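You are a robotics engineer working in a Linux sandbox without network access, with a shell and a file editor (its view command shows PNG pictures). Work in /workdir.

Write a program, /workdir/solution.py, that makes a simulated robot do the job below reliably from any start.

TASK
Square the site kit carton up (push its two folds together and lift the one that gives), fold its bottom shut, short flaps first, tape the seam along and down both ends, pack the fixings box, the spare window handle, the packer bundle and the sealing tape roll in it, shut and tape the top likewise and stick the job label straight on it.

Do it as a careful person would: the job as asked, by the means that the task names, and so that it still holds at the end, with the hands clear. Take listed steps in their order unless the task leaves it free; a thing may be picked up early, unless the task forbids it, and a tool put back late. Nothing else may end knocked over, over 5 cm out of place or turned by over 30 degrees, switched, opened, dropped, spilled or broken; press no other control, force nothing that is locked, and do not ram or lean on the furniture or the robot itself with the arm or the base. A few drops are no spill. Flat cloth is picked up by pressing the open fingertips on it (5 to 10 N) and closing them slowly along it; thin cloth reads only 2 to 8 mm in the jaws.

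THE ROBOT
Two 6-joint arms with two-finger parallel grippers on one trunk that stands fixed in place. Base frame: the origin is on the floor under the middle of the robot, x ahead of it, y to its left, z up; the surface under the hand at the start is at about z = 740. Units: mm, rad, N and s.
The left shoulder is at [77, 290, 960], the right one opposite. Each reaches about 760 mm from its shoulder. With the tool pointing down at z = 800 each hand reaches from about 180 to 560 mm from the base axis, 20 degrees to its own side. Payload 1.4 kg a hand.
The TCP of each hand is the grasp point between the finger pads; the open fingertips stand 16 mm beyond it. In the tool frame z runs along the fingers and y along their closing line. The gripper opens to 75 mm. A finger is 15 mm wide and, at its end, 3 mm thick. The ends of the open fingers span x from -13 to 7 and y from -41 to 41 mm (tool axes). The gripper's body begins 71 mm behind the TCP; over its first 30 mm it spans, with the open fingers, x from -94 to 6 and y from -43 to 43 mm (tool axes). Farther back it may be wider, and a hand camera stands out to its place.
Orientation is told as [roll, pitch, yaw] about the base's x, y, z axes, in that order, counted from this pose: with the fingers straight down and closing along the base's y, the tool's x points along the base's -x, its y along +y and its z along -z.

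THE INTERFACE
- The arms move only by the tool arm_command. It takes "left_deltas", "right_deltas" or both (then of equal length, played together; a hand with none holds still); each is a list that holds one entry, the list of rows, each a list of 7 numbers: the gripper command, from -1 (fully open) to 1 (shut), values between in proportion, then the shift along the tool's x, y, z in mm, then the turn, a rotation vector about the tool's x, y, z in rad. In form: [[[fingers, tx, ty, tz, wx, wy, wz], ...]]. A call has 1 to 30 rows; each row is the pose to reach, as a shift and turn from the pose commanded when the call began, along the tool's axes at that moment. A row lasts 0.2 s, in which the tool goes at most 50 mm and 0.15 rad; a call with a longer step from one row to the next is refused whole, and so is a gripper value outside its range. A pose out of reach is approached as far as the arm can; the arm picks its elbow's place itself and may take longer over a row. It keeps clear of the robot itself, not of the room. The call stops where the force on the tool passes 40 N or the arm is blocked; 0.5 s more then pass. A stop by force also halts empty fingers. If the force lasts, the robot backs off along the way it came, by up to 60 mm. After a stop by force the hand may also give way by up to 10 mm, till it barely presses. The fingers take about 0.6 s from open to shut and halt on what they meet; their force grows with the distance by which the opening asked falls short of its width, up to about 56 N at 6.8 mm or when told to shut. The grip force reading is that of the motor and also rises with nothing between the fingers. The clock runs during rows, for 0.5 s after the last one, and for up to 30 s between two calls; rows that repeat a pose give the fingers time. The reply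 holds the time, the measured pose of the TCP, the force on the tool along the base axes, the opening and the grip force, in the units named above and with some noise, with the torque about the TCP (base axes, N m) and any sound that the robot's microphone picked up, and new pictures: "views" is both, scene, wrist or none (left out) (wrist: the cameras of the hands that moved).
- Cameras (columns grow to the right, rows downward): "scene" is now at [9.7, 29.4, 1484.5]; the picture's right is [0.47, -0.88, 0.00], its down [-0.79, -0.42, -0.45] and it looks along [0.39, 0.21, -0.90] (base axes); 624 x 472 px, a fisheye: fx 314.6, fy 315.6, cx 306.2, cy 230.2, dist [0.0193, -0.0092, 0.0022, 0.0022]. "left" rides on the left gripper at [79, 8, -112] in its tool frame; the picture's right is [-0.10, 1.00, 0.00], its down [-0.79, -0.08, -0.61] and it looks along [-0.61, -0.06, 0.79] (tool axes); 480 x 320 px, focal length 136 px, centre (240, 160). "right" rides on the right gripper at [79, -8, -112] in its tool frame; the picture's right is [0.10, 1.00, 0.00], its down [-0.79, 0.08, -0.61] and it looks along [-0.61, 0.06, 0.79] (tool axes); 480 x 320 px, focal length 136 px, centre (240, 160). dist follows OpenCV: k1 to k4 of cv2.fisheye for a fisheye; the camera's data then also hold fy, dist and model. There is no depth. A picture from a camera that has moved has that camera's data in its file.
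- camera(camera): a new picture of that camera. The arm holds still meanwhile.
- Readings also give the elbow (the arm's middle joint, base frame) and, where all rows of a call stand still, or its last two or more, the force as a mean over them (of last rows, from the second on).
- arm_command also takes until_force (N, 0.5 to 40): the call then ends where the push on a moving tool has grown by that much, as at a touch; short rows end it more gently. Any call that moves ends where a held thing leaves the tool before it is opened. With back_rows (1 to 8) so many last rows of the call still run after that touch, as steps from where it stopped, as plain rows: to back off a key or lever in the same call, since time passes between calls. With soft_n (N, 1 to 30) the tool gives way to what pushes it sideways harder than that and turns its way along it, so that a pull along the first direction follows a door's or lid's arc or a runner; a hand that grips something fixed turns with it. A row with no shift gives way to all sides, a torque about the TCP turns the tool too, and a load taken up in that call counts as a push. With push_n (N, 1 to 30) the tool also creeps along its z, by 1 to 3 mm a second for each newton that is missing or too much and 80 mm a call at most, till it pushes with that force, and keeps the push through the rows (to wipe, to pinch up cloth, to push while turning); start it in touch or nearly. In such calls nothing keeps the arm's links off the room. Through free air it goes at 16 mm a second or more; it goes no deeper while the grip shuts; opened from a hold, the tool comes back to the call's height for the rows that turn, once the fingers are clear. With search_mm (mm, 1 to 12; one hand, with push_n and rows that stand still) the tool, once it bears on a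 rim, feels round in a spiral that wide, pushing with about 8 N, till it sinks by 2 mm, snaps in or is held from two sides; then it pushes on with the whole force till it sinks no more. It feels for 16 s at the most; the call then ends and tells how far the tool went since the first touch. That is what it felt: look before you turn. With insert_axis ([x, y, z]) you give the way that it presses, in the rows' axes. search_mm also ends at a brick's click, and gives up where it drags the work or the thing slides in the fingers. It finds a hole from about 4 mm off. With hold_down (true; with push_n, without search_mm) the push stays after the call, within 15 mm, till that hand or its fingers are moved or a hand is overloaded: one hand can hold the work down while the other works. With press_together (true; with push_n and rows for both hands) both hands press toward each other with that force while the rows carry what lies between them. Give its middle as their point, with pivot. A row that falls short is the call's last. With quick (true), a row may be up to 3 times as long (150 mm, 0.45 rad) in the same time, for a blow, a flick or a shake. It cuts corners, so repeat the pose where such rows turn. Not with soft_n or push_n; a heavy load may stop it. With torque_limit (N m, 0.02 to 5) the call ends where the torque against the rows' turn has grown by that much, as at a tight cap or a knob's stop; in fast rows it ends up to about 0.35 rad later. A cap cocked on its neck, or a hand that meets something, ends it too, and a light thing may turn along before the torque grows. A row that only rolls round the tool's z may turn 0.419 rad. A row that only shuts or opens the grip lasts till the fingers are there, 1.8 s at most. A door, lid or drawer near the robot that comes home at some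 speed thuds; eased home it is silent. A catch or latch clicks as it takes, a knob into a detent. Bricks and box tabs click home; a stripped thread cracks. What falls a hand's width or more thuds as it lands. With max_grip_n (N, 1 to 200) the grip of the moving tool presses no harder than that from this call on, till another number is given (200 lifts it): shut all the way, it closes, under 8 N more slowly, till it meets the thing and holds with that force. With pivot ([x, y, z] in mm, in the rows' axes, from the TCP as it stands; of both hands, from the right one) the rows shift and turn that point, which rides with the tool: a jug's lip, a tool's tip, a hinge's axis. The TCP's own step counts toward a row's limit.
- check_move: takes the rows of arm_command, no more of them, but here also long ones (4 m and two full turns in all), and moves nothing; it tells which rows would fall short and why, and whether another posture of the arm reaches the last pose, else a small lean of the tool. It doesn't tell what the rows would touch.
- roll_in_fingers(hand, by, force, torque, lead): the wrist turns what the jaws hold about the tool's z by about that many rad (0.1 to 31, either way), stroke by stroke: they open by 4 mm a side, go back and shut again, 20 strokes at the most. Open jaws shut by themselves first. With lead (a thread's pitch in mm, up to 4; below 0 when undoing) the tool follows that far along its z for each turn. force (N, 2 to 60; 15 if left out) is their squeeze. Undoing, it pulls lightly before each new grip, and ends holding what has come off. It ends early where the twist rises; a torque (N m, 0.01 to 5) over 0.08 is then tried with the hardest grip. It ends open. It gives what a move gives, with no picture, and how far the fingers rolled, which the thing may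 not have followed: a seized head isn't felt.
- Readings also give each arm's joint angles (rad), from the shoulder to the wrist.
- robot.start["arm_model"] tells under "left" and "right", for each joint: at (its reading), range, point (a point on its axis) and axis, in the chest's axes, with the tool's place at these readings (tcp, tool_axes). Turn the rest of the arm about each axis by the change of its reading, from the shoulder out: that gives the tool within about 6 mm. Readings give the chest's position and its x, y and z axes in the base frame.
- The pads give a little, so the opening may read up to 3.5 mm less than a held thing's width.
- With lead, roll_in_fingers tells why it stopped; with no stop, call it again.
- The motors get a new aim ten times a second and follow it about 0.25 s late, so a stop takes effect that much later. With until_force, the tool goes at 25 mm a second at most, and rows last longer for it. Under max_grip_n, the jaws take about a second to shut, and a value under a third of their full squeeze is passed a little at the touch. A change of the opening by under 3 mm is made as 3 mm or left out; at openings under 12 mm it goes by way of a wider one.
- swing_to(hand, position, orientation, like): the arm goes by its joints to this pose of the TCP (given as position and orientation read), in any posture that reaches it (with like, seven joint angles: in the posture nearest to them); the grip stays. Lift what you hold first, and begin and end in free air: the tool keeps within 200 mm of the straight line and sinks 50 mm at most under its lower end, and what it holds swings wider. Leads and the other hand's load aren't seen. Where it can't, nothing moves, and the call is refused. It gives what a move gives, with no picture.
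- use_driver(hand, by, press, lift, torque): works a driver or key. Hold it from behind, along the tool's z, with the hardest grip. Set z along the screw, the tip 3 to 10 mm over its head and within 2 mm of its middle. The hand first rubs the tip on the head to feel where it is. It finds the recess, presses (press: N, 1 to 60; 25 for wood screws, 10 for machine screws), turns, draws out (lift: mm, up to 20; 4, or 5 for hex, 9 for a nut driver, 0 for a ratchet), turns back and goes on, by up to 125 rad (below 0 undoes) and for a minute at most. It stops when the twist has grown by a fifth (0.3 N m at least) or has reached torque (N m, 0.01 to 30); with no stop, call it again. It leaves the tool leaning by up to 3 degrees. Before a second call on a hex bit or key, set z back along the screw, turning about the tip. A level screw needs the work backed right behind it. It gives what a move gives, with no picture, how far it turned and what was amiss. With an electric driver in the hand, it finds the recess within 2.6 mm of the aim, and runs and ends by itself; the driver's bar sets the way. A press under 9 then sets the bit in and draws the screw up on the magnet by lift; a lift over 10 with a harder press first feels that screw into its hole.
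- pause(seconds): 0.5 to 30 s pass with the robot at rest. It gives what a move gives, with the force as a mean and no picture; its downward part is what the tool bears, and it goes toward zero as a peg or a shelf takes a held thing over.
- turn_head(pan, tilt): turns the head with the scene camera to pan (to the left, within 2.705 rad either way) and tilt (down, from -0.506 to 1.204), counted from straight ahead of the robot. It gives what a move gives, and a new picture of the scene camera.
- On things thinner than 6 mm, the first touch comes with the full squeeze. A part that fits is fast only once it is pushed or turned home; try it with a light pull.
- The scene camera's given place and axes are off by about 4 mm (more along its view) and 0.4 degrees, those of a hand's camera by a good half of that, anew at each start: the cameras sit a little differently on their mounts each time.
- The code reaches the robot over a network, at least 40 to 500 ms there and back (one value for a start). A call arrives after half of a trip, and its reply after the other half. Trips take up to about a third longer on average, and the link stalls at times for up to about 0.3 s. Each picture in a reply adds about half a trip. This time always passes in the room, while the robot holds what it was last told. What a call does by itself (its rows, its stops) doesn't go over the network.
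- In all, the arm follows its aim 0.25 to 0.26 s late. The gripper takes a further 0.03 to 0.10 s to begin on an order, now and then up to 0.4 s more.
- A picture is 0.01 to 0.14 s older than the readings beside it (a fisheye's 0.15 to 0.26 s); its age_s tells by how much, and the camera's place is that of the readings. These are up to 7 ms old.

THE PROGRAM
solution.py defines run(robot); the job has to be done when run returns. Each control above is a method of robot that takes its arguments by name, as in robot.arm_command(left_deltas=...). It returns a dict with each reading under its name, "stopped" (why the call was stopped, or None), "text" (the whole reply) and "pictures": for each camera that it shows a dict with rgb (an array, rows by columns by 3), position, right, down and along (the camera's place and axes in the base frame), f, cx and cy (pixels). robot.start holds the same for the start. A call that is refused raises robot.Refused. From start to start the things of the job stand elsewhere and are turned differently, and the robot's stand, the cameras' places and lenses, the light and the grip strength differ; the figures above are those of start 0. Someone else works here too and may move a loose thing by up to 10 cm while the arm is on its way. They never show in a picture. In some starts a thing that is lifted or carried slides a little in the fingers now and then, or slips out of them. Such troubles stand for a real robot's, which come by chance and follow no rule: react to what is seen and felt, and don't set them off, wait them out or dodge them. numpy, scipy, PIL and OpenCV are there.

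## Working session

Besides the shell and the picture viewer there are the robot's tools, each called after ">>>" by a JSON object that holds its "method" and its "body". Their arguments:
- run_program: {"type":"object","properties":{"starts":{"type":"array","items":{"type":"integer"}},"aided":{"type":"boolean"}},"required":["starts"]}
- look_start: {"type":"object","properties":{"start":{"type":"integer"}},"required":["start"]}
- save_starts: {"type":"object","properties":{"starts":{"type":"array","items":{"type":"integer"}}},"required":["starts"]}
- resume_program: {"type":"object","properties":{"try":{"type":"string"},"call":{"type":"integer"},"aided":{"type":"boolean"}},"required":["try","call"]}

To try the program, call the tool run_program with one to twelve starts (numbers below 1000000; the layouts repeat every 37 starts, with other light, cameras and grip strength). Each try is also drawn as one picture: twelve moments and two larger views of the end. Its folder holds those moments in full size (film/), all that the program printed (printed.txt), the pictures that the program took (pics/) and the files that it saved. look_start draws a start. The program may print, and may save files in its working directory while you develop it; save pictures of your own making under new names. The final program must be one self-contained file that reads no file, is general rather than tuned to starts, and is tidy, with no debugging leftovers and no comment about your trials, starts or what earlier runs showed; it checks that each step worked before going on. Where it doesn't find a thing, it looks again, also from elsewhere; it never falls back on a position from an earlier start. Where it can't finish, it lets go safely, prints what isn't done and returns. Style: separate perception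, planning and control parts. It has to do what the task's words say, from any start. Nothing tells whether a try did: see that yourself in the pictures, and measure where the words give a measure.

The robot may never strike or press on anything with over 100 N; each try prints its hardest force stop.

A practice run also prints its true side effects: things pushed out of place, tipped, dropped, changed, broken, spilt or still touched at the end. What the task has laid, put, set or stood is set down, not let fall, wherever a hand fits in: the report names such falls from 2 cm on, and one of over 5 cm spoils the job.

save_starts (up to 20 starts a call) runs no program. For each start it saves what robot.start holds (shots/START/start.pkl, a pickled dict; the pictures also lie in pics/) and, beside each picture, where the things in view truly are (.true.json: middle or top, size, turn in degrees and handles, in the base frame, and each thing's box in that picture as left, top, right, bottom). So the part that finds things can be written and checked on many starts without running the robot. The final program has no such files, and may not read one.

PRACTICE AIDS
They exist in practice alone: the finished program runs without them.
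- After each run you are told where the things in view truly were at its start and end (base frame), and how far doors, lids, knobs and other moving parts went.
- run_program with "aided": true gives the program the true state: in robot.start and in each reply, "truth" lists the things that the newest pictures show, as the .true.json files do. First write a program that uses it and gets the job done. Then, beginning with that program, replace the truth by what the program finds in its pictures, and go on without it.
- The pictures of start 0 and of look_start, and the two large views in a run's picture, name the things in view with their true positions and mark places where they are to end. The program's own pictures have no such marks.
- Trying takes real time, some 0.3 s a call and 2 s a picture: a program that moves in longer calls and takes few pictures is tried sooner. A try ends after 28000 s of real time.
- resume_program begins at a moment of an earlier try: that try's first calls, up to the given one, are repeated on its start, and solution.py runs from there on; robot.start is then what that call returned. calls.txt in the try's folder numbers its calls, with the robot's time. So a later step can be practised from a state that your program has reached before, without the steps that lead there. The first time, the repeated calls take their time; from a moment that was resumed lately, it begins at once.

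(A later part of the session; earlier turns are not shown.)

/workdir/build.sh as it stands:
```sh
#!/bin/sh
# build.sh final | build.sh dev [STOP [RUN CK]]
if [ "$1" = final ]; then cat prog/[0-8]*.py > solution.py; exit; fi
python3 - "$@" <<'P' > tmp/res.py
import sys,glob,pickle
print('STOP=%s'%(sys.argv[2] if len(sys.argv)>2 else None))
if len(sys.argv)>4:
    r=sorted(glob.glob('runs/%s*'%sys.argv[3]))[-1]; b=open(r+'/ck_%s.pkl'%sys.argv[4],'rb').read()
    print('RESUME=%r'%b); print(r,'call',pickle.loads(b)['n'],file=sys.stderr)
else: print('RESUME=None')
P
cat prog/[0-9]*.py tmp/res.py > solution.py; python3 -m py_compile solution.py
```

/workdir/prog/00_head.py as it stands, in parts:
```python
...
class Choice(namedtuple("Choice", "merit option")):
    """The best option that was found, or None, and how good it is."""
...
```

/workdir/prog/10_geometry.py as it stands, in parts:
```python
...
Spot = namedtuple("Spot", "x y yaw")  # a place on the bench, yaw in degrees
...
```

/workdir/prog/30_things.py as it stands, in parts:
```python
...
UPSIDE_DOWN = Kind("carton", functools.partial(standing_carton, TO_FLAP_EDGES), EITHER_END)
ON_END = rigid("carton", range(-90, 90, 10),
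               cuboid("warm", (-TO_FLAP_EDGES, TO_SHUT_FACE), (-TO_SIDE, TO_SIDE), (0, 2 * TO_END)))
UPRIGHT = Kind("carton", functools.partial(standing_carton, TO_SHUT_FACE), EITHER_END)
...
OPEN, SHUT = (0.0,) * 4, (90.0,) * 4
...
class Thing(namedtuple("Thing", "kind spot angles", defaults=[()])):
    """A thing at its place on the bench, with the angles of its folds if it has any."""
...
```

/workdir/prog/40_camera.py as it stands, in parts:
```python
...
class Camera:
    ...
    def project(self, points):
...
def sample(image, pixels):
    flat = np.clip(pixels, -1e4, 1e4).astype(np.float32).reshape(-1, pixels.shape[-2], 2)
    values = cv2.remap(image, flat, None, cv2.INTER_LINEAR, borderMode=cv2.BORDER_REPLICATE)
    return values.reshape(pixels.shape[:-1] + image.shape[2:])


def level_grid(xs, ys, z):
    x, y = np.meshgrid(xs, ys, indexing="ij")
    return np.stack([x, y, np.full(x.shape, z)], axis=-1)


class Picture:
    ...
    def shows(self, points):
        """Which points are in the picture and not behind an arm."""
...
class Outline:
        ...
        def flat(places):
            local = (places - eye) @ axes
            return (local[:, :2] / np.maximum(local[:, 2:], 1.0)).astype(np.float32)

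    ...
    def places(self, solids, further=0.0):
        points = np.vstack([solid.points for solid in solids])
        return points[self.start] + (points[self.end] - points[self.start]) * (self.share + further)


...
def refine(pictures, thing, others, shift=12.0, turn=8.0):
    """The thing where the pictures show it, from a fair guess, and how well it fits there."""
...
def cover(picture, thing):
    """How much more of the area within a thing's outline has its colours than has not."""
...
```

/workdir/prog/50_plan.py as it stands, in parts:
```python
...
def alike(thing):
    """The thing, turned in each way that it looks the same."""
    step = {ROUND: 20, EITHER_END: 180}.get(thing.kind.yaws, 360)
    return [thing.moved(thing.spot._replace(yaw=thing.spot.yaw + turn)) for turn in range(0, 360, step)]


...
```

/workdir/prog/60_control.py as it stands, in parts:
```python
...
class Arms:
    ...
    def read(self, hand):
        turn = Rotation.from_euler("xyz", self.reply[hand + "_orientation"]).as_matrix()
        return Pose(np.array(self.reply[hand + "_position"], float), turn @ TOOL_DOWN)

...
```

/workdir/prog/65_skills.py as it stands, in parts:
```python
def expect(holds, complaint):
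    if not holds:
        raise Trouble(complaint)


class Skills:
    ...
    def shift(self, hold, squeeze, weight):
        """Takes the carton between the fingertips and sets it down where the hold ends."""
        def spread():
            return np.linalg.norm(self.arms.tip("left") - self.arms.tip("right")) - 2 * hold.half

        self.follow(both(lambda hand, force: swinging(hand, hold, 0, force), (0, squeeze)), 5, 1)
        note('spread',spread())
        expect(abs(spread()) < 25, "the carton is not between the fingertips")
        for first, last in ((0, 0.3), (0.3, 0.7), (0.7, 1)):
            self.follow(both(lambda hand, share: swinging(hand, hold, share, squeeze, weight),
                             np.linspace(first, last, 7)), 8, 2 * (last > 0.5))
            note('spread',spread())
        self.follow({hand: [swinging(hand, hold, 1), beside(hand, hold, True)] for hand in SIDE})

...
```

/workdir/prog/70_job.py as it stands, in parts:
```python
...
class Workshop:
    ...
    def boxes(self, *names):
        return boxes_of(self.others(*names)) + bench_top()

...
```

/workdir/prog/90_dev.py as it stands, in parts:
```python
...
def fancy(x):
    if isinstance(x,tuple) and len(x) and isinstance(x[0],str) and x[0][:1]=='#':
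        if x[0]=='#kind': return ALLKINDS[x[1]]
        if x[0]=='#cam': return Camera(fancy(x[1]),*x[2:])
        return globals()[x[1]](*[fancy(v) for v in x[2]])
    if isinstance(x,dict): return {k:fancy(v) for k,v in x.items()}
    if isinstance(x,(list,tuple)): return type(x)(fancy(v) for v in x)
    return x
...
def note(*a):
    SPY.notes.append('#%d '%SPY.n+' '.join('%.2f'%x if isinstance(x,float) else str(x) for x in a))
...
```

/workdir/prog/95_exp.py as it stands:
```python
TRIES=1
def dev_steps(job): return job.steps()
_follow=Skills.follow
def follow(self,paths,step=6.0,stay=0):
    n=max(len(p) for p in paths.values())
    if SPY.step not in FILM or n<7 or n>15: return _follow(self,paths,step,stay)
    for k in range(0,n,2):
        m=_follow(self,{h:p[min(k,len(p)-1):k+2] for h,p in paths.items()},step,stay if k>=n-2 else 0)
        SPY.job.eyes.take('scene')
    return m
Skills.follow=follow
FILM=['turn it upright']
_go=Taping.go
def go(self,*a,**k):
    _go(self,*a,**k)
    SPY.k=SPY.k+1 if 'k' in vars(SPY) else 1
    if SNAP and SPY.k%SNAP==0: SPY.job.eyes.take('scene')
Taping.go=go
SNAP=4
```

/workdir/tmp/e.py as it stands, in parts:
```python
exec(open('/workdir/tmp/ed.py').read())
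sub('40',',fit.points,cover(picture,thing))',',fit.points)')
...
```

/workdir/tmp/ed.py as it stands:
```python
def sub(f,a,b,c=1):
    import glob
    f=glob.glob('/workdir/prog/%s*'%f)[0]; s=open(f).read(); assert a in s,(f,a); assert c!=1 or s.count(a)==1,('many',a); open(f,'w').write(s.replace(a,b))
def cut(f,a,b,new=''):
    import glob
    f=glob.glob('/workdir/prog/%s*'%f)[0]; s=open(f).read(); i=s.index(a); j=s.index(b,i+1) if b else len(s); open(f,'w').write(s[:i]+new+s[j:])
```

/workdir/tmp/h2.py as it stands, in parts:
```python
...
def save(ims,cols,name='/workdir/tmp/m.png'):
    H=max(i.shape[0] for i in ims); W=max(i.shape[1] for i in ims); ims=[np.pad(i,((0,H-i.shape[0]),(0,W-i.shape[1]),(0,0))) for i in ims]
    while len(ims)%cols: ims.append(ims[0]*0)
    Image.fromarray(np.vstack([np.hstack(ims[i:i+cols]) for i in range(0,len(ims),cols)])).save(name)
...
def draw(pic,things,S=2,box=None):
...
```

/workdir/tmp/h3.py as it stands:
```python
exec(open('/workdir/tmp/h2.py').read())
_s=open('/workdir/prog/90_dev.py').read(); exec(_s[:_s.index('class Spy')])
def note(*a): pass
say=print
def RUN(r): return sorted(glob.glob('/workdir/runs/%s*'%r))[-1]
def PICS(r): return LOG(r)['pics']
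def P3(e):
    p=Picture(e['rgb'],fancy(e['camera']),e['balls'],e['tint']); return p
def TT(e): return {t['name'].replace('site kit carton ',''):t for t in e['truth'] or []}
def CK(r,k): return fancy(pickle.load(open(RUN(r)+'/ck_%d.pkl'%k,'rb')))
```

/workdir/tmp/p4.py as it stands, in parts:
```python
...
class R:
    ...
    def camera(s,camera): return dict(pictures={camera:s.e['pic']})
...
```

View /workdir/tmp/m.png

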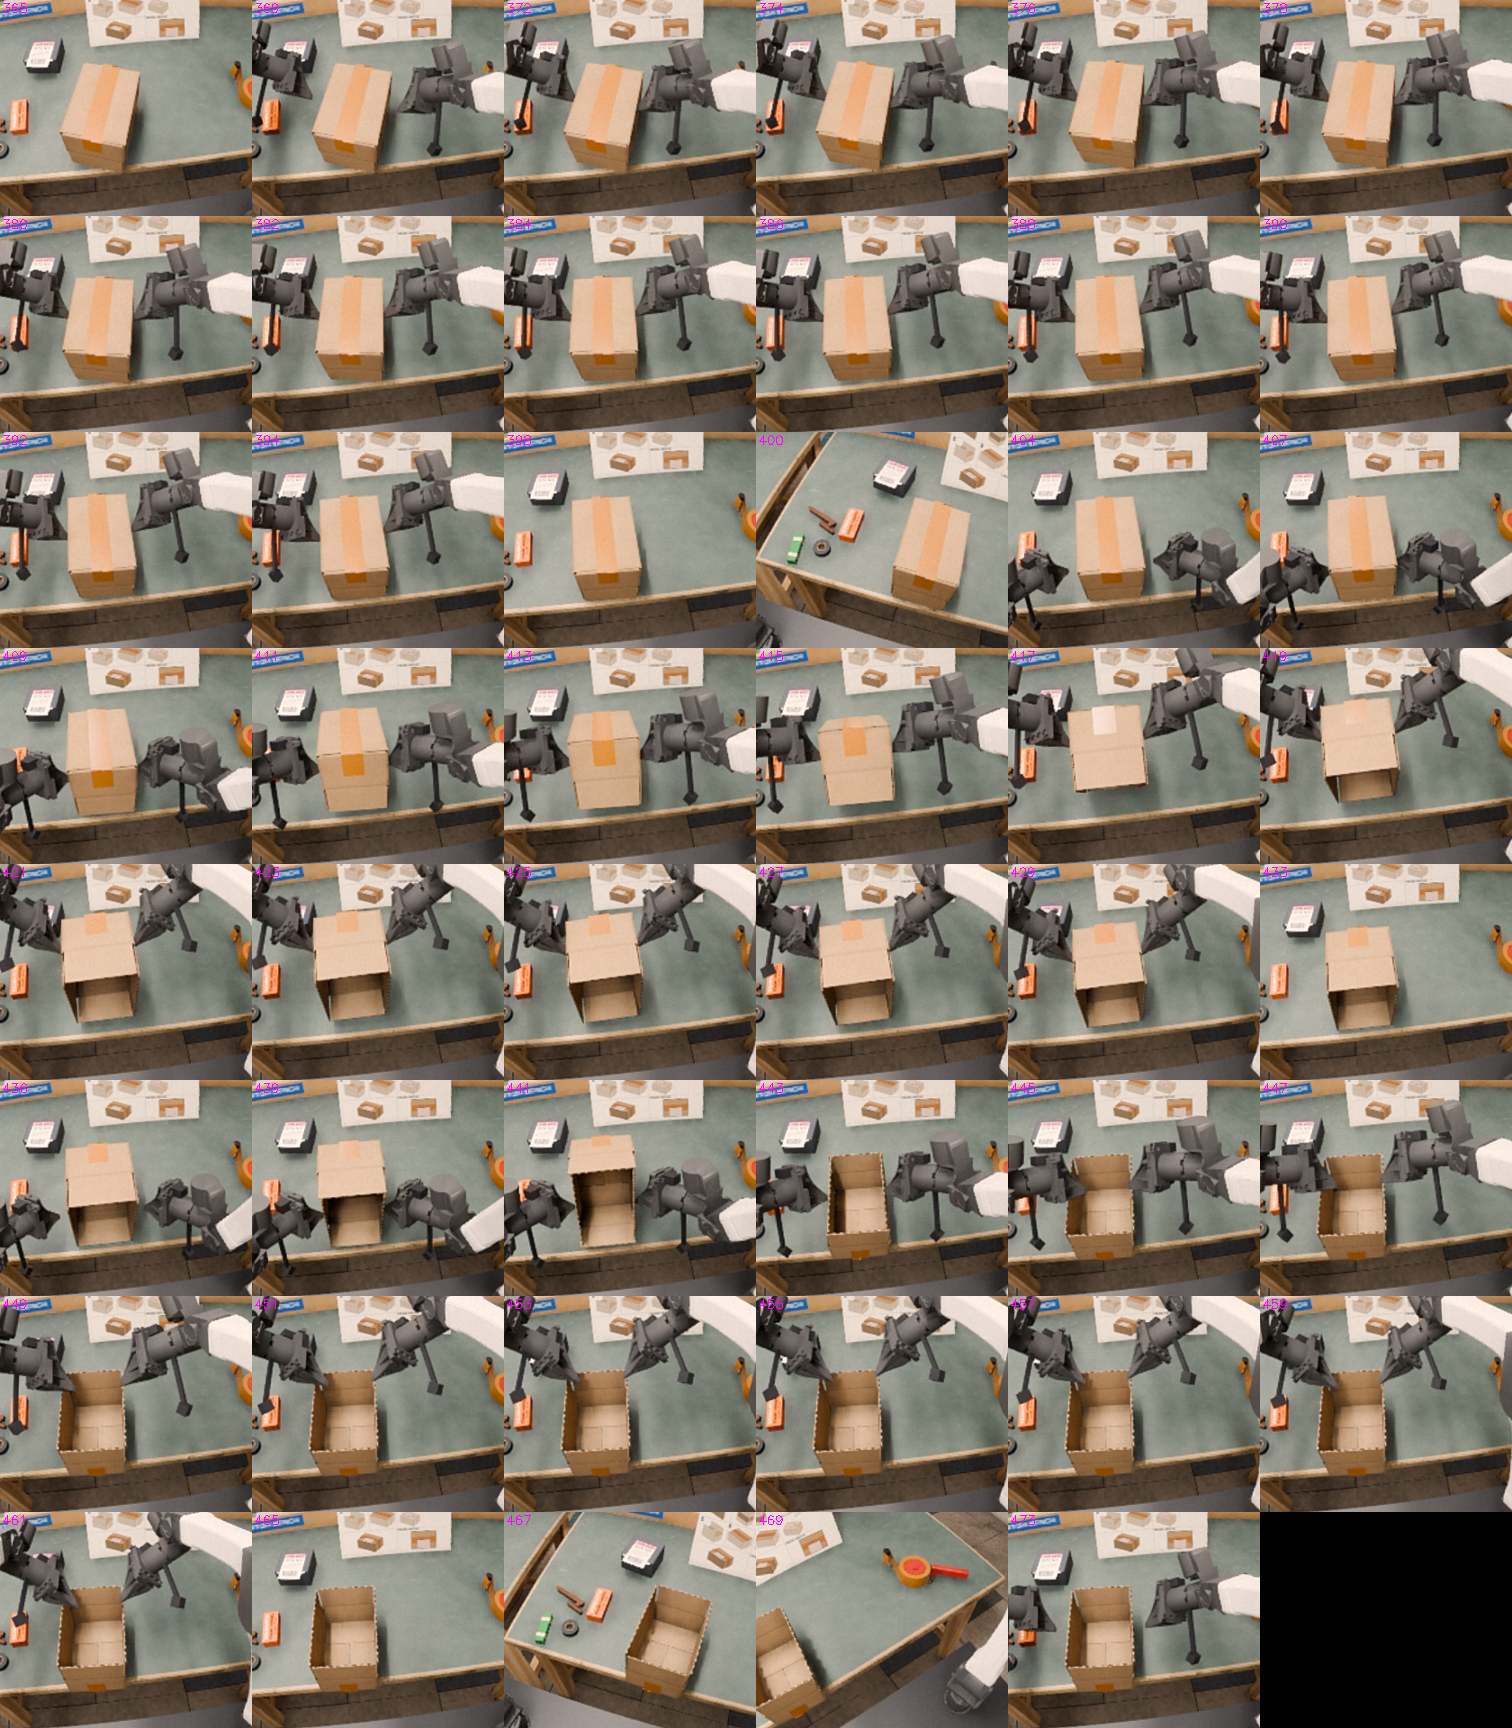

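```bash
cd /workdir && cat prog/40_camera.py; cat tmp/h2.py
```

```text
# --------------------------------------------------------------------------------------
# Perception
# --------------------------------------------------------------------------------------

class Camera:
    """A pinhole or fisheye camera at a place in the base frame."""

    def __init__(self, pose, focal, centre, distortion=None):
        self.pose, self.focal, self.centre = pose, np.array(focal, float), np.array(centre, float)
        self.distortion = distortion

    @classmethod
    def of(cls, picture):
        axes = np.array([picture["right"], picture["down"], picture["along"]], float).T
        u, _, v = np.linalg.svd(axes)
        return cls(Pose(np.array(picture["position"], float), u @ v),
                   (picture["f"], picture.get("fy", picture["f"])), (picture["cx"], picture["cy"]),
                   tuple(picture["dist"]) if picture.get("model") == "fisheye" else None)

    def at(self, pose):
        return Camera(pose, self.focal, self.centre, self.distortion)

    def project(self, points):
        local = (points - self.pose.p) @ self.pose.R
        if not self.distortion:
            return local[..., :2] / np.maximum(local[..., 2:], 1e-3) * self.focal + self.centre
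        r = np.maximum(np.linalg.norm(local[..., :2], axis=-1, keepdims=True), 1e-9)
        angle = np.arctan2(r, local[..., 2:])
        bent = angle * np.polyval([*self.distortion[::-1], 1.0], angle ** 2)
        return local[..., :2] * bent / r * self.focal + self.centre


def ramp(value, low, high):
    return (value - low) / (high - low)


def least(*values):
    return functools.reduce(np.minimum, values)


def sample(image, pixels):
    flat = np.clip(pixels, -1e4, 1e4).astype(np.float32).reshape(-1, pixels.shape[-2], 2)
    values = cv2.remap(image, flat, None, cv2.INTER_LINEAR, borderMode=cv2.BORDER_REPLICATE)
    return values.reshape(pixels.shape[:-1] + image.shape[2:])


def level_grid(xs, ys, z):
    x, y = np.meshgrid(xs, ys, indexing="ij")
    return np.stack([x, y, np.full(x.shape, z)], axis=-1)


class Picture:
    """A picture, its camera, the balls that stand for the arms, and how well each pixel
    matches each of the colours that things have, judged against the bench's own green."""

    def __init__(self, rgb, camera, arms, tint=None):
        self.rgb = cv2.GaussianBlur(np.asarray(rgb, np.float32), (0, 0), 0.6)
        self.camera, self.arms = camera, arms
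        self.tint = self.bench_tint(tint)
        r, g, b = np.moveaxis(self.rgb / self.tint, 2, 0)
        self.light = (r + g + b) / 3
        dim = np.clip(self.light, 0.25, 1.0)
        warm, purple = (r - b) / (0.4 + 0.6 * dim), (r + b - 2 * g) / dim
        self.colours = {  # 0 or less where it is not that colour, 1 or more where it surely is
            "warm": ramp(warm, 0.05, 0.19),
            "red": ramp((r - g) / (0.4 + 0.6 * dim), 0.25, 0.5),
            "green": least(ramp(-purple * dim, 0.05, 0.22), ramp(g - r, -0.02, 0.03)),
            "dark": least(ramp(6 * purple - self.light - 2 * warm, -0.68, -0.33),
                          ramp(warm, 0.25, 0.15), ramp(self.light, 1.15, 1.02)),
            "white": least(ramp(self.light, 0.92, 1.12), ramp(purple, 0.005, 0.055),
                           ramp(warm - purple, 0.15, 0.08)),
            "bench": least(ramp(np.abs(warm), 0.15, 0.06), ramp(np.abs(purple), 0.11, 0.04),
                           ramp(self.light, 0.3, 0.45))}

    def bench_tint(self, otherwise):
        """The commonest greenish colour where the bench is."""
        points = level_grid(np.arange(300, 760, 8), np.arange(-760, 400, 8), TABLE).reshape(-1, 3)
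        points = points[self.shows(points)]
        if len(points) > 100:
            seen = sample(self.rgb, self.camera.project(points)) + 1
            hue = np.log(seen[:, [0, 2]] / seen[:, 1:2])
            likely = (hue[:, 0] < 0.04) & (hue.sum(1) < -0.02) & (hue[:, 0] > -0.3) & (seen[:, 1] > 60)
            if likely.sum() > 100:
                seen, hue = seen[likely], hue[likely]
                tried = hue[::len(hue) // 100]
                common = tried[(cdist(tried, hue) < 0.025).sum(1).argmax()]
                return np.median(seen[np.linalg.norm(hue - common, axis=1) < 0.04], axis=0)
        return np.median(self.rgb, axis=(0, 1)) + 1 if otherwise is None else otherwise

    def shows(self, points):
        """Which points are in the picture and not behind an arm."""
        pixels = self.camera.project(points)
        inside = np.all((pixels > 3) & (pixels < np.array(self.rgb.shape[1::-1]) - 4), axis=-1)
        rays, centres = points - self.camera.pose.p, self.arms[:, :3] - self.camera.pose.p
        far = np.linalg.norm(rays, axis=-1, keepdims=True)
        along = np.clip((rays / far) @ centres.T, 0, far)
        squared = (centres ** 2).sum(1) - along * (2 * (rays / far) @ centres.T - along)
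        return inside & np.all(squared > (self.arms[:, 3] + 6) ** 2, axis=-1)


class Outline:
    """Points along the outline of some solids as a picture shows them, each between two corners."""

    def __init__(self, picture, solids, others=()):
        eye = picture.camera.pose.p
        points = np.vstack([solid.points for solid in solids])
        towards = -UP if eye[2] > points[:, 2].max() + 40 else unit(points.mean(0) - eye)
        axes = tool_axes(towards, np.array([0.6, 0.7, 0.4]))

        def flat(places):
            local = (places - eye) @ axes
            return (local[:, :2] / np.maximum(local[:, 2:], 1.0)).astype(np.float32)

        shapes = list(solids) + [s for s in others if np.all((s.points - eye) @ towards > 10)]
        hulls = [cv2.convexHull(flat(s.points), returnPoints=False)[:, 0] for s in shapes]
        firsts = np.cumsum([0] + [len(solid.points) for solid in solids])
        rows = []
        for k, (solid, hull) in enumerate(zip(solids, hulls)):
            for i, j in zip(hull + firsts[k], np.roll(hull, -1) + firsts[k]):
                seen = np.linalg.norm(cross(unit(points[i] - eye), unit(points[j] - eye)))
                count = int(seen * picture.camera.focal[0] / 2.5 + 0.7)
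                rows += [(k, i, j, (n + 0.5) / count) for n in range(count)]
        rows = np.array(rows).reshape(-1, 4)
        self.solid, self.start, self.end = rows[:, :3].T.astype(int)
        self.share = rows[:, 3:]
        places = self.places(solids)
        keep = picture.shows(places)
        far = [np.linalg.norm(s.points.mean(0) - eye) for s in shapes]
        for k, (shape, hull) in enumerate(zip(shapes, hulls)):
            alike = np.array([s.colour == shape.colour or (s.colour != "white" if k < len(solids) else
                                                         s.colour == "bench" or far[k] < far[n])
                              for n, s in enumerate(solids)])
            keep &= ~(alike[self.solid] & (self.solid != k) & within(
                flat(shape.points)[hull], flat(places), 2 / picture.camera.focal[0]))
        self.solid, self.start, self.end, self.share = (
            part[keep] for part in (self.solid, self.start, self.end, self.share))

    def places(self, solids, further=0.0):
        points = np.vstack([solid.points for solid in solids])
        return points[self.start] + (points[self.end] - points[self.start]) * (self.share + further)


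def within(polygon, points, margin):
    edges = np.roll(polygon, -1, axis=0) - polygon
    outward = edges[:, ::-1] * (1, -1) / np.maximum(np.linalg.norm(edges, axis=1)[:, None], 1e-9)
    return np.all(points @ outward.T - (polygon * outward).sum(1) < margin, axis=1)


def find_edges(picture, outline, solids, camera, reach):
    """For each point of an outline: the outward normal, the pixel along it where the solid's
    colour ends, and whether it clearly does."""
    pixels = camera.project(outline.places(solids))
    along = camera.project(outline.places(solids, 0.01)) - pixels
    normals = along[:, ::-1] * (1, -1) / np.maximum(np.linalg.norm(along, axis=1)[:, None], 1e-9)
    steps = np.arange(-reach - 4, reach + 4.1, 0.5)
    lines = pixels[:, None] + normals[:, None] * steps[:, None]
    match = np.zeros(lines.shape[:2], np.float32)
    for k in set(outline.solid):
        mine = outline.solid == k
        match[mine] = sample(picture.colours[solids[k].colour], lines[mine])
    kernel = np.array([[1, 1, 1, 1, 1, 0.5, 0, -0.5, -1, -1, -1, -1, -1]], np.float32) / 5.5
    fall = cv2.filter2D(np.clip(match, 0, 1), -1, kernel)
    best = (fall - 0.35 * (steps / (reach + 2)) ** 2)[:, 8:-8].argmax(axis=1) + 8
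    change = np.gradient(sample(picture.rgb, lines), axis=1)
    change = (change ** 2).sum(axis=2) + 8 * ((change - change.mean(2, keepdims=True)) ** 2).sum(axis=2)
    steep, offset = change * np.maximum(-np.gradient(match, axis=1), 0) + 1e-9, steps[best]
    for _ in range(2):
        weights = steep * (np.abs(steps - offset[:, None]) < 2.1)
        offset = weights @ steps / weights.sum(1)
    return normals, pixels + normals * offset[:, None], fall[np.arange(len(best)), best] > 0.35


Fit = namedtuple("Fit", "values support points")


def fit_outlines(views, guess, spread, reaches):
    """Adjusts values, which are known to about `spread`, until outlines lie on their edges.

    Each view is a picture, a function from the values to its camera and the solids, and the
    other solids about. The support is the share of outline points that end up on an edge.
    """
    guess, spread = np.array(guess, float), np.array(spread, float)
    values, misses, clear = guess.copy(), np.zeros(0), np.zeros(0, bool)
    for reach in reaches:
        slopes, misses, clear = [], [], []
        for picture, scene, others in views:
            camera, solids = scene(values)
            picture.camera = camera
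            outline = Outline(picture, solids, others)
            if not len(outline.solid):
                continue
            normals, edges, found = find_edges(picture, outline, solids, camera, reach)
            offsets = []
            for change in (0, *np.diag(spread / 100)):
                camera, solids = scene(values + change)
                offsets.append(((camera.project(outline.places(solids)) - edges) * normals).sum(1))
            slopes.append((np.array(offsets[1:]) - offsets[0]).T * 100)
            misses.append(offsets[0])
            clear.append(found)
        if not misses:
            return Fit(guess, 0.0, 0)
        slopes, misses, clear = np.vstack(slopes), np.hstack(misses), np.hstack(clear)
        step = np.zeros(len(values))
        for scale in np.geomspace(reach, max(reach / 5, 0.8), 5):
            weights = clear / (1 + ((misses + slopes @ step) / scale) ** 2) ** 2 / (4 + scale ** 2)
            step = np.linalg.solve((slopes.T * weights) @ slopes + np.eye(len(step)),
                                   (guess - values) / spread - (slopes.T * weights) @ misses)
        values, misses = values + step * spread, misses + slopes @ step
    return Fit(values, float(np.mean(clear & (np.abs(misses) < 1.6))), len(misses))


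def solids_of(things):
    return [solid for thing in things for solid in thing.solids()]


def refine(pictures, thing, others, shift=12.0, turn=8.0):
    """The thing where the pictures show it, from a fair guess, and how well it fits there."""
    def changed(values):
        return Thing(thing.kind, Spot(*values[:3]), tuple(values[3:]))

    def scene(camera):
        return lambda values: (camera, changed(values).solids())

    fold = 2.5 if thing.kind is not LYING else 0.1 if thing.angles[0] < 5 else 8.0
    fit = fit_outlines([(p, scene(p.camera), solids_of(others)) for p in pictures],
                       [*thing.spot, *thing.angles],
                       [shift, shift, 1e-3 if thing.kind.yaws == ROUND else turn] + [fold] * len(thing.angles),
                       (9, 6, 4, 3, 3) if pictures[0].camera.distortion else (15, 9, 6, 4, 3))
    return changed(fit.values), fit


CELL = 4.0


def cast(solids, eye, z, origin, size):
    """Masks, by colour, of the shadows that solids throw from the eye onto a level grid."""
    masks = {}
    for colour, points in solids:
        shadow = eye[:2] + (points[:, :2] - eye[:2]) * (z - eye[2]) / (points[:, 2:] - eye[2])
        hull = cv2.convexHull(np.round((shadow - origin)[:, ::-1] * 16 / CELL).astype(np.int32))
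        for mask in masks.values():
            cv2.fillConvexPoly(mask, hull, 0.0, shift=4)
        cv2.fillConvexPoly(masks.setdefault(colour, np.zeros(size, np.float32)), hull, 1.0, shift=4)
    return masks


def search(picture, thing, others, bench, radius, yaws):
    """The likeliest place of a thing within a radius: its colours, with the bench around them."""
    eye = picture.camera.pose.p
    points = np.vstack([solid.points for solid in thing.solids()])
    z, here = points[:, 2].mean(), np.array(thing.spot[:2])
    half = int((1.25 * np.linalg.norm(points[:, :2] - here, axis=1).max() + 30) / CELL)
    steps = np.arange(-half - int(radius / CELL), half + int(radius / CELL) + 1) * CELL
    grid = level_grid(here[0] + steps, here[1] + steps, z)
    taken = sum(cast(solids_of(others), eye, z, grid[0, 0, :2], grid.shape[:2]).values(),
                np.zeros(grid.shape[:2], np.float32))
    known = picture.shows(grid) & (cv2.dilate(taken, np.ones((3, 3))) == 0)
    pixels = picture.camera.project(grid)

    def seen(colour, otherwise):
        match = np.clip(sample(picture.colours[colour], pixels), 0, 1)
        return np.where(known, match, otherwise).astype(np.float32)

    inside = {colour: seen(colour, 0.25) for colour, _ in thing.solids()}
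    around = seen("bench", 0.6)
    off_bench = overhang(bench, grid[half:-half, half:-half]) > 0
    best = (-1.0, None)
    for yaw in yaws:
        turned = thing.moved(thing.spot._replace(yaw=yaw))
        masks = cast(turned.solids(), eye, z, here - half * CELL, (2 * half + 1,) * 2)
        whole = sum(masks.values())
        ring = cv2.dilate(whole, np.ones((7, 7))) - cv2.dilate(whole, np.ones((3, 3)))
        score = cv2.matchTemplate(around, ring / ring.sum(), cv2.TM_CCORR)
        for colour, mask in masks.items():
            score += 1.5 * cv2.matchTemplate(inside[colour], mask / whole.sum(), cv2.TM_CCORR)
        score[off_bench] = 0
        cell = np.array(np.unravel_index(score.argmax(), score.shape))
        if score.max() > best[0]:
            best = score.max(), Spot(*(here + (cell - int(radius / CELL)) * CELL), yaw)
    return thing.moved(best[1]), best[0] / 2.5


def find_bench(picture):
    """The bench by its front and left rim; its known size also sets the head camera right."""
    grid = level_grid(np.arange(100, 1100, CELL), np.arange(-900, 760, CELL), TABLE)
    green = sample(picture.colours["bench"], picture.camera.project(grid)) > 0.5
    _, regions = cv2.connectedComponents(cv2.morphologyEx(green.astype(np.uint8), cv2.MORPH_OPEN,
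                                                          np.ones((4, 4))), connectivity=4)
    ahead = regions[np.abs(grid[..., 1]) < 250]
    top = grid[regions == np.bincount(ahead[ahead > 0], minlength=2).argmax()]
    front, left = np.percentile(top[:, 0], 1) - 5, np.percentile(top[:, 1], 99) + 8
    camera = picture.camera

    def scene(values):
        eye = Pose(camera.pose.p + values[3] * UP, rotation([*values[4:], 0]) @ camera.pose.R)
        return camera.at(eye), Thing(BENCH, Spot(*values[:3])).solids()

    guess = [front + BENCH_DEPTH / 2, left - BENCH_WIDTH / 2, 0, 0, 0, 0]
    fit = fit_outlines([(picture, scene, [])], guess, [20, 20, 3, 7, 0.008, 0.008], (12, 8, 5, 3, 3))
    picture.camera = scene(fit.values)[0]
    return Thing(BENCH, Spot(*fit.values[:3])), fit


def fit_hand(hand, sightings, things):
    """A hand's calibration from its pictures of known things.

    A sighting is a picture, the joint readings and the camera's pose on the tool.
    """
    def scene(camera, q, on_tool, solids):
        def seen(values):
            calibration = Calibration.of(values)
            eye = compose(compose(calibration.tool(hand, q), on_tool), calibration.mount)
            return camera.at(eye), solids
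        return seen

    views = [(picture, scene(picture.camera, q, on_tool, thing.solids()),
              solids_of(other for other in things if other is not thing and other.kind is not BENCH))
             for picture, q, on_tool in sightings for thing in things if thing.kind is not LEAFLET]
    fit = fit_outlines(views, np.zeros(15), Calibration.SPREAD, (22, 16, 10, 6, 4, 3))
    return Calibration.of(fit.values), fit


def slots_favour(picture, flat):
    """How much darker the flat carton is where its slots should be than where they would be
    if it lay the other way round."""
    def darkest(x):
        places = np.array([[point(flat.frame, x + dx, side * y, 8) for dx in range(-12, 13, 2)]
                           for side in (-1, 1) for y in range(55, 116, 4)])
        light = sample(picture.light, picture.camera.project(places))[picture.shows(places).all(1)]
        return np.mean(np.median(light, axis=1) - light.min(axis=1)) if len(light) else 0.0

    return darkest(WIDTH - LENGTH / 2) - darkest(LENGTH / 2)


def turned_round(flat):
    return flat.moved(Spot(*point(flat.frame, WIDTH, 0, 0)[:2], wrap(flat.spot.yaw + 180)))


def fits(fit):
    return fit.points >= 12 and fit.support >= 0.5


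def cover(picture, thing):
    """How much more of the area within a thing's outline has its colours than has not."""
    steps, z = np.arange(-100, 100) * CELL, TABLE + 100
    grid = level_grid(thing.spot.x + steps, thing.spot.y + steps, z)
    masks = cast(thing.solids(), picture.camera.pose.p, z, grid[0, 0, :2], grid.shape[:2])
    known, pixels = picture.shows(grid), picture.camera.project(grid)
    return sum(np.sum(mask * known * (2 * np.clip(sample(picture.colours[colour], pixels), 0, 1) - 1))
               for colour, mask in masks.items())


def find(picture, guesses, others, bench, radius, any_way=False):
    """The guess that the picture bears out best, moved by up to a radius, and its support."""
    found = [Choice(0.0, None)]
    for thing in guesses:
        yaws = thing.kind.yaws if any_way else thing.spot.yaw + np.arange(-40, 41, 8)
        score = 1.0
        for reach in (radius, 40) if radius > 200 else (radius,) if radius else ():
            thing, score = search(picture, thing, others, bench, reach, yaws)
        thing, fit = refine([picture], thing, others)
        note('find',thing.kind.name,radius,np.array(thing.spot),np.array(thing.angles),score,fit.support,fit.points)
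        if fits(fit) and score > 0.45:
            found.append(Choice(fit.support, thing))
    least = max(choice.merit for choice in found) - 0.15
    return max((choice for choice in found if choice.merit >= least),
               key=lambda choice: cover(picture, choice.option) if choice.option else 0)


import pickle, sys, glob, json, time
from PIL import Image
for f in sorted(glob.glob('/workdir/prog/[0-8]*.py')): exec(compile(open(f).read(),f,'exec'))
np.set_printoptions(precision=2, suppress=True, linewidth=160)
def LOG(r): return pickle.load(open(sorted(glob.glob('/workdir/runs/%s*'%r))[-1]+'/log.pkl','rb'))
def save(ims,cols,name='/workdir/tmp/m.png'):
    H=max(i.shape[0] for i in ims); W=max(i.shape[1] for i in ims); ims=[np.pad(i,((0,H-i.shape[0]),(0,W-i.shape[1]),(0,0))) for i in ims]
    while len(ims)%cols: ims.append(ims[0]*0)
    Image.fromarray(np.vstack([np.hstack(ims[i:i+cols]) for i in range(0,len(ims),cols)])).save(name)
def text(im,s,y=12): cv2.putText(im,s,(2,y),0,.42,(255,0,255),1); return im
def rect(pic,c,yaw,z,w,h,mm=0.5,cam=None,grid=20):
    cam=cam or Camera.of(pic); u,v=np.meshgrid(np.arange(-w/2,w/2,mm),-np.arange(-h/2,h/2,mm))
    P=np.array([c[0],c[1],z])+u[...,None]*heading(yaw)+v[...,None]*heading(yaw+90); uv=cam.project(P).astype(np.float32)
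    im=cv2.remap(pic['rgb'],uv[...,0],uv[...,1],cv2.INTER_CUBIC)
    if grid:
        for x in np.arange(-400,401,grid):
            for y in np.arange(-400,401,grid): cv2.circle(im,(int((x+w/2)/mm),int((h/2-y)/mm)),1 if x or y else 2,(0,0,255),-1)
    return im
def TR(e): return {t['name'].replace('site kit carton ',''):t for t in e['truth']}
def balls_of(last):
    B=[]
    for h in SIDE:
        R=Rotation.from_euler('xyz',last[h+'_orientation']).as_matrix()@TOOL_DOWN
        B.append(arm_balls(h,inverse(h,Pose(np.array(last[h+'_position']),R)),hand_balls(last[h+'_opening'])))
    return np.vstack(B)
def PIC(e):
    cam=Camera.of(e['pic']); B=balls_of(e['last']); B=B[np.linalg.norm(B[:,:3]-cam.pose.p,axis=1)>B[:,3]+40]
    return Picture(e['pic']['rgb'],cam,B)
KINDS={'fixings box':FIXINGS,'spare window handle':HANDLE,'packer bundle':BUNDLE,'sealing tape roll':ROLL,'red tape gun':GUN,'job label':FEEDER,'leaflet':LEAFLET}
def true_things(T):
    o={}
    for n,k in KINDS.items():
        if n in T: t=T[n]; o[k.name]=Thing(k,Spot(*t['centre'][:2],t['yaw']+(90 if k in(FEEDER,LEAFLET) else 0)))
    if 'inside' in T: t=T['inside']; p=np.array(t['top'])+42*heading(t['yaw']+90); o['carton']=Thing(LYING,Spot(p[0],p[1],t['yaw']),(2.,))
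    return o
def draw(pic,things,S=2,box=None):
    im=cv2.resize(np.clip(pic.rgb,0,255).astype(np.uint8),None,fx=S,fy=S,interpolation=cv2.INTER_CUBIC)
    for t in things:
        so=t.solids(); o=Outline(pic,so,solids_of([u for u in things if u is not t and u.kind is not BENCH]))
        if not len(o.solid): continue
        n,e,ok=find_edges(pic,o,so,pic.camera,3); px=pic.camera.project(o.places(so)); ok&=np.linalg.norm(px-e,axis=1)<1.6
        for p,k in zip(px,ok): cv2.circle(im,tuple(((p+0.5)*S-0.5).round().astype(int)),1 if S>2 else 0,(0,0,255) if k else (255,0,0),-1)
    return im if box is None else im[box[1]*S:box[3]*S,box[0]*S:box[2]*S]
```

```bash
cd /workdir && python3 - <<'E'
exec(open('tmp/ed.py').read())
sub('40','''        keep = picture.shows(places)
''','''        keep = picture.shows(places)
        pixel, on_edge = 1 / picture.camera.focal[0], flat(places)
        normals = outward(flat(points[self.end]) - flat(points[self.start]))
''')
sub('40','''            keep &= ~(alike[self.solid] & (self.solid != k) & within(
                flat(shape.points)[hull], flat(places), 2 / picture.camera.focal[0]))''','''            polygon = flat(shape.points)[hull]
            hidden = (within(polygon, on_edge, -pixel if k < len(solids) else 2 * pixel)
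                      | within(polygon, on_edge + 2 * pixel * normals, pixel / 2))
            keep &= ~(alike[self.solid] & (self.solid != k) & hidden)''')
sub('40','''def within(polygon, points, margin):
    edges = np.roll(polygon, -1, axis=0) - polygon
    outward = edges[:, ::-1] * (1, -1) / np.maximum(np.linalg.norm(edges, axis=1)[:, None], 1e-9)
    return np.all(points @ outward.T - (polygon * outward).sum(1) < margin, axis=1)''','''def outward(edges):
    return edges[:, ::-1] * (1, -1) / np.maximum(np.linalg.norm(edges, axis=1)[:, None], 1e-9)


def within(polygon, points, margin):
    normals = outward(np.roll(polygon, -1, axis=0) - polygon)
    return np.all(points @ normals.T - (polygon * normals).sum(1) < margin, axis=1)''')
sub('40','''    along = camera.project(outline.places(solids, 0.01)) - pixels
    normals = along[:, ::-1] * (1, -1) / np.maximum(np.linalg.norm(along, axis=1)[:, None], 1e-9)
''','''    normals = outward(camera.project(outline.places(solids, 0.01)) - pixels)
''')
E
cat > tmp/a.py <<'E'
exec(open('/workdir/tmp/h3.py').read())
P={e['n']:e for e in PICS('068')}; ims=[]
for n,s in ((365,(433,-5,-17)),(398,(430,0,0)),(433,(450,0,0)),(465,(400,20,-4))):
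    e=P[n]; p=P3(e); th=fancy(e['things']); oth=[t for k,t in th.items() if k!='carton']
    for g in (Thing(UPSIDE_DOWN,Spot(*s),SHUT),Thing(ON_END,Spot(*s)),Thing(UPRIGHT,Spot(*s),OPEN)):
        t,f=refine([p],g,oth); print(n,np.array(t.spot),round(f.support,2),f.points,round(cover(p,t)),end=' | ')
        ims.append(draw(p,[t],3,(215,130,345,295)))
    print()
save(ims,6)
E
python3 tmp/a.py
```

```text
365 [425.9  -4.7 -17. ] 0.76 166 3643 | 365 [436.6 -10.7 -17.6] 0.48 145 3347 | 365 [427.4  -3.5 -17.7] 0.78 152 3635 | 
398 [426.6   1.9   0. ] 0.78 166 3590 | 398 [436.4  -5.6  -2.4] 0.39 145 3383 | 398 [429.    1.4   0.2] 0.77 144 3567 | 
433 [439.2   6.8   0.9] 0.54 164 3468 | 433 [450.1  -0.6  -0.7] 0.69 144 3670 | 433 [439.7   1.1  -1.6] 0.62 152 3638 | 
465 [392.3  21.4  -3.5] 0.74 170 3532 | 465 [407.8  24.1  -3.7] 0.5 147 3217 | 465 [393.9  21.   -4.4] 0.79 178 3492 | 
```

View /workdir/tmp/m.png

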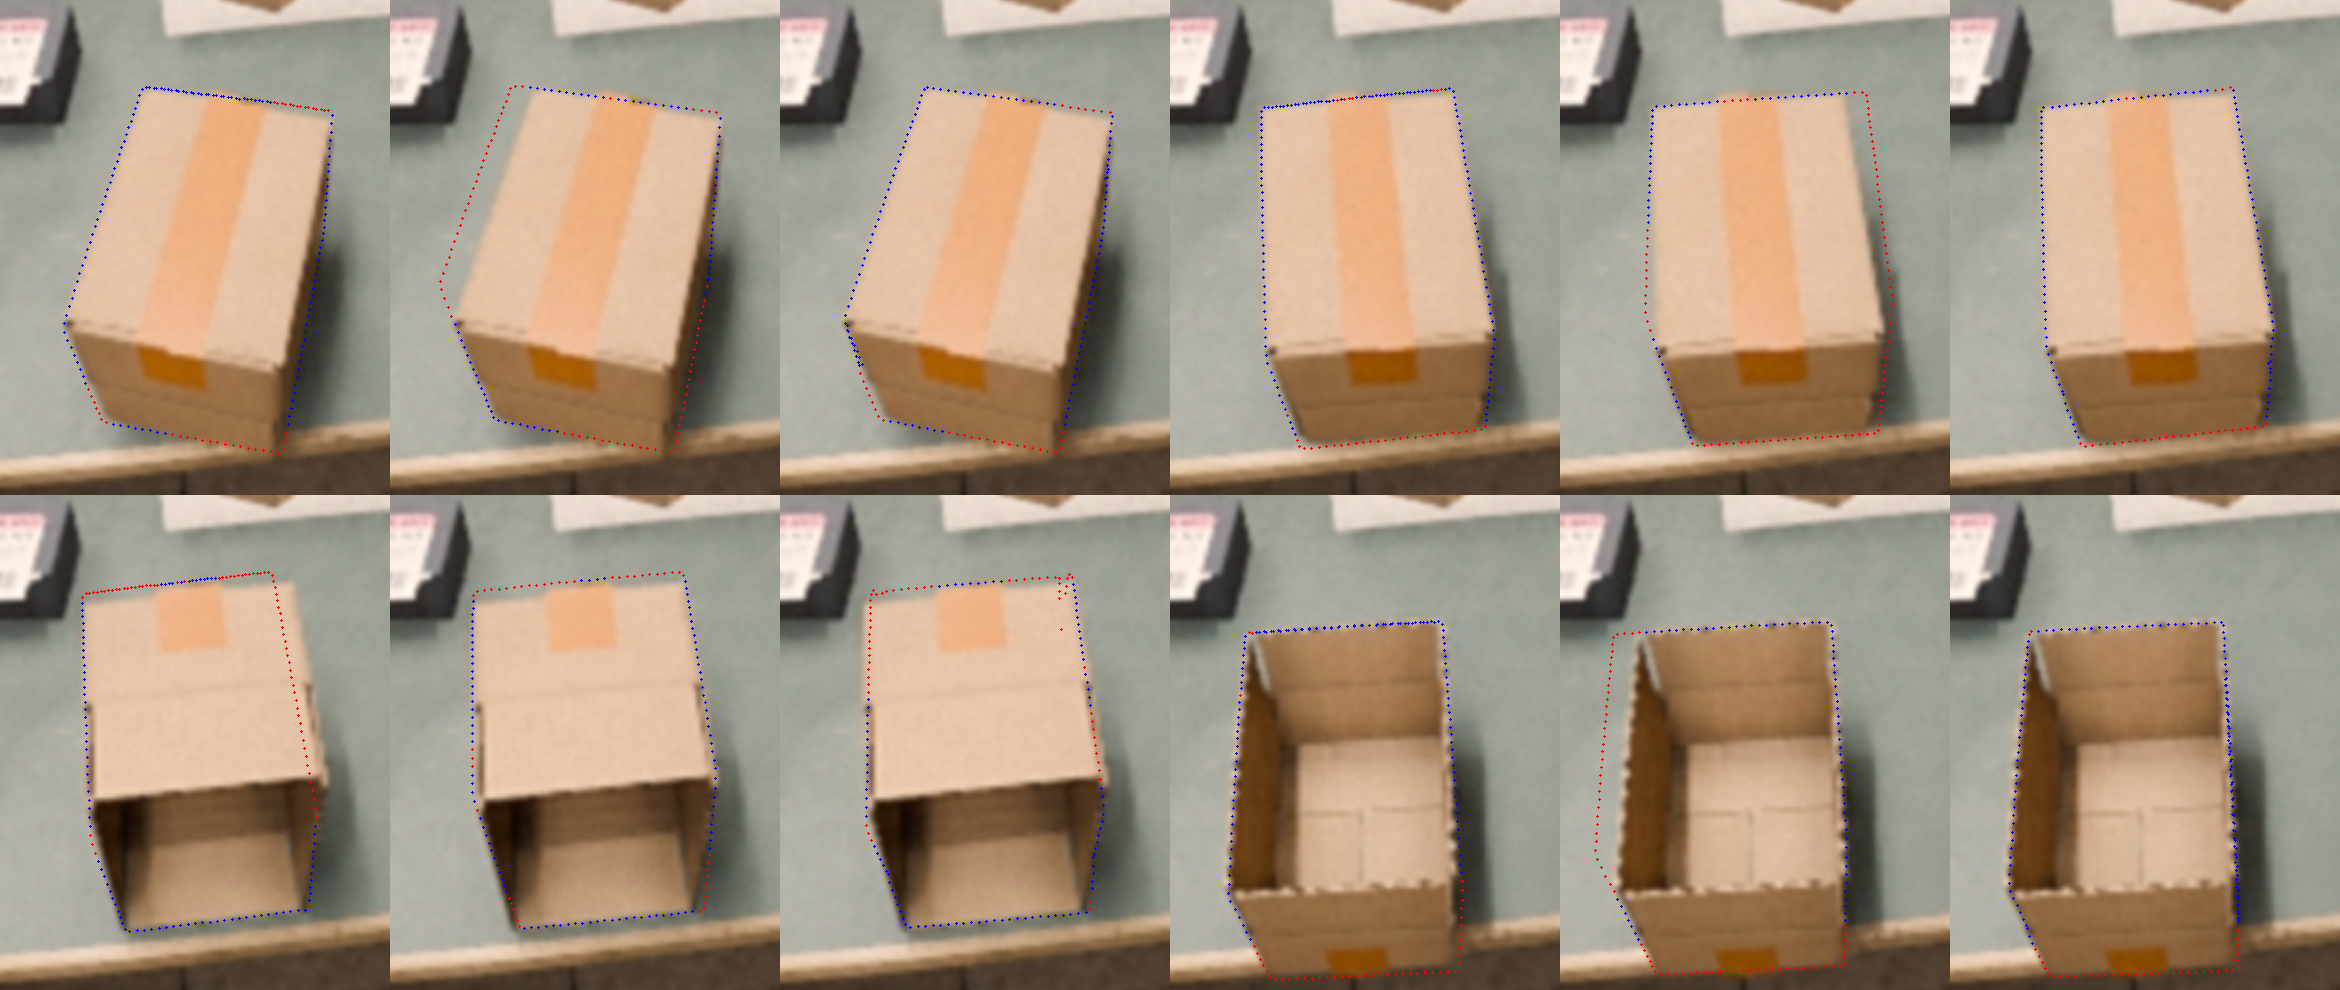

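```bash
cd /workdir && python3 - <<'E'
exec(open('tmp/ed.py').read())
sub('40','''def find(picture, guesses''','''def lid_evidence(picture, thing):
    """For a carton whose top should be one flat face: 1 if no part of that is dark, else -1."""
    if thing.kind is not ON_END and not (thing.angles[2:] and min(thing.angles) > 80):
        return 0
    walls = thing.boxes()[0]
    shares = level_grid(np.linspace(-0.85, 0.85, 15), np.linspace(-0.8, 0.8, 11), 1.0).reshape(-1, 3)
    red = sample(picture.rgb, picture.camera.project(walls.centre + shares * walls.half @ walls.axes.T))[:, 0]
    return 1 if np.percentile(red, 8) > 0.8 * np.median(red) else -1


def find(picture, guesses''')
sub('40','found.append(Choice(fit.support, thing))','found.append(Choice(fit.support + 0.12 * lid_evidence(picture, thing), thing))')
sub('40','score,fit.support,fit.points)','score,fit.support,fit.points,lid_evidence(picture,thing))')
sub('65','''        note('spread',spread())
        expect(abs(spread()) < 25, "the carton is not between the fingertips")
        for first, last in ((0, 0.3), (0.3, 0.7), (0.7, 1)):
''','''        for first, last in ((0, 0.3), (0.3, 0.7), (0.7, 1)):
            note('spread',spread())
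            expect(abs(spread()) < 25, "the carton is not between the fingertips")
''')
sub('65','''8, 2 * (last > 0.5))
            note('spread',spread())
''','''8, 2 * (last > 0.5))
''')
s=open('prog/95_exp.py').read().replace("FILM=['turn it upright']","FILM=[]"); open('prog/95_exp.py','w').write(s)
E
./build.sh dev 11 065 6
```

```text
runs/065_start3 call 364
```

>>> {"method": "resume_program", "body": {"try": "065_start3", "call": 364, "aided": true}}

```text
start 3: the program ran to its end; ended at 1223 s after 142 calls; force stops 0; side effects: none; picture: runs/069_start3/film.png
truly, at the start (base frame, mm): fixings box middle [391.0, 160.0, 756.0], turned 27.0 degrees; site kit carton inside top [413.0, -34.0, 818.0], turned -91.0 degrees; spare window handle middle [500.0, 365.0, 749.0], turned 68.0 degrees; packer bundle middle [597.0, 163.0, 752.0], turned 154.0 degrees; sealing tape roll middle [398.0, 319.0, 750.0], turned -102.0 degrees; job label middle [707.0, 185.0, 815.0], turned -100.0 degrees; site kit carton front bottom flap middle [369.0, -33.0, 742.0], turned to 0.0 degrees (shut 90.0, open 0.0); site kit carton left bottom flap middle [373.0, 2.0, 748.0], turned to 0.0 degrees (shut 90.0, open 0.0); site kit carton back bottom flap middle [367.0, -183.0, 751.0], turned to 0.0 degrees (shut 90.0, open 0.0); site kit carton left wall middle [456.0, 1.0, 748.0], turned to 2.0 degrees (shut 90.0, open 0.0); site kit carton back wall middle [453.0, -184.0, 751.0], turned to 178.0 degrees (shut 90.0, open 0.0); site kit carton front top flap middle [541.0, -35.0, 742.0], turned to 0.0 degrees (shut 90.0, open 0.0); site kit carton left top flap middle [538.0, 0.0, 748.0], turned to 0.0 degrees (shut 90.0, open 0.0); site kit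 carton back top flap middle [540.0, -185.0, 751.0], turned to 0.0 degrees (shut 90.0, open 0.0)
truly, at the end (base frame, mm): site kit carton middle [366.0, 69.0, 790.0], turned 160.0 degrees; fixings box middle [403.0, 119.0, 762.0], turned -20.0 degrees; spare window handle middle [398.0, 180.0, 756.0], turned -19.0 degrees; packer bundle middle [407.0, 186.0, 777.0], turned 160.0 degrees; sealing tape roll middle [384.0, 130.0, 787.0], turned -122.0 degrees; job label middle [707.0, 185.0, 815.0], turned -100.0 degrees; site kit carton front top flap middle [367.0, 70.0, 876.0], turned to 1.2 degrees (shut 90.0, open 0.0); site kit carton back top flap middle [414.0, 216.0, 876.0], turned to -1.4 degrees (shut 90.0, open 0.0); site kit carton right top flap middle [285.0, 180.0, 872.0], turned to 0.0 degrees (shut 90.0, open 0.0); site kit carton left top flap middle [495.0, 104.0, 872.0], turned to 0.1 degrees (shut 90.0, open 0.0); site kit carton back wall middle [413.0, 215.0, 790.0], turned to 92.2 degrees (shut 90.0, open 0.0); site kit carton right wall middle [285.0, 180.0, 790.0], turned to 87.8 degrees (shut 90.0, open 0.0); site kit carton left wall middle [495.0, 104.0, 790.0], turned to 87.8 degrees (shut 90.0, open 0.0); site kit carton back bottom flap middle [400.0, 179.0, 742.0], turned to 90.0 degrees (shut 90.0, open 0.0); site kit carton right bottom flap middle [321.0, 168.0, 745.0], turned to 89.7 degrees (shut 90.0, open 0.0); site kit carton left bottom flap middle [459.0, 116.0, 745.0], turned to 89.7 degrees (shut 90.0, open 0.0)
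truly, parts that move: site kit carton front bottom flap turns from 90 (shut) to 0 (open) degrees: 0 at the start, 0 to 90.2 on the way, 90 at the end; site kit carton left bottom flap turns from 90 (shut) to 0 (open) degrees: 0 at the start, 0 to 89.9 on the way, 89.7 at the end; site kit carton back bottom flap turns from 90 (shut) to 0 (open) degrees: 0 at the start, 0 to 90 on the way, 90 at the end; site kit carton left wall turns from 90 (shut) to 0 (open) degrees: 2 at the start, 2 to 87.8 on the way, 87.8 at the end; site kit carton back wall turns from 90 (shut) to 0 (open) degrees: 178 at the start, 92.2 to 178 on the way, 92.2 at the end; site kit carton front top flap turns from 90 (shut) to 0 (open) degrees: 0 at the start, 0 to 2 on the way, 1.2 at the end; site kit carton left top flap turns from 90 (shut) to 0 (open) degrees: 0 at the start, 0 to 0.1 on the way, 0.1 at the end; site kit carton back top flap turns from 90 (shut) to 0 (open) degrees: 0 at the start, -2.3 to 0.2 on the way, -1.4 at the end
#506 ended after 11 pack the sealing tape roll
```

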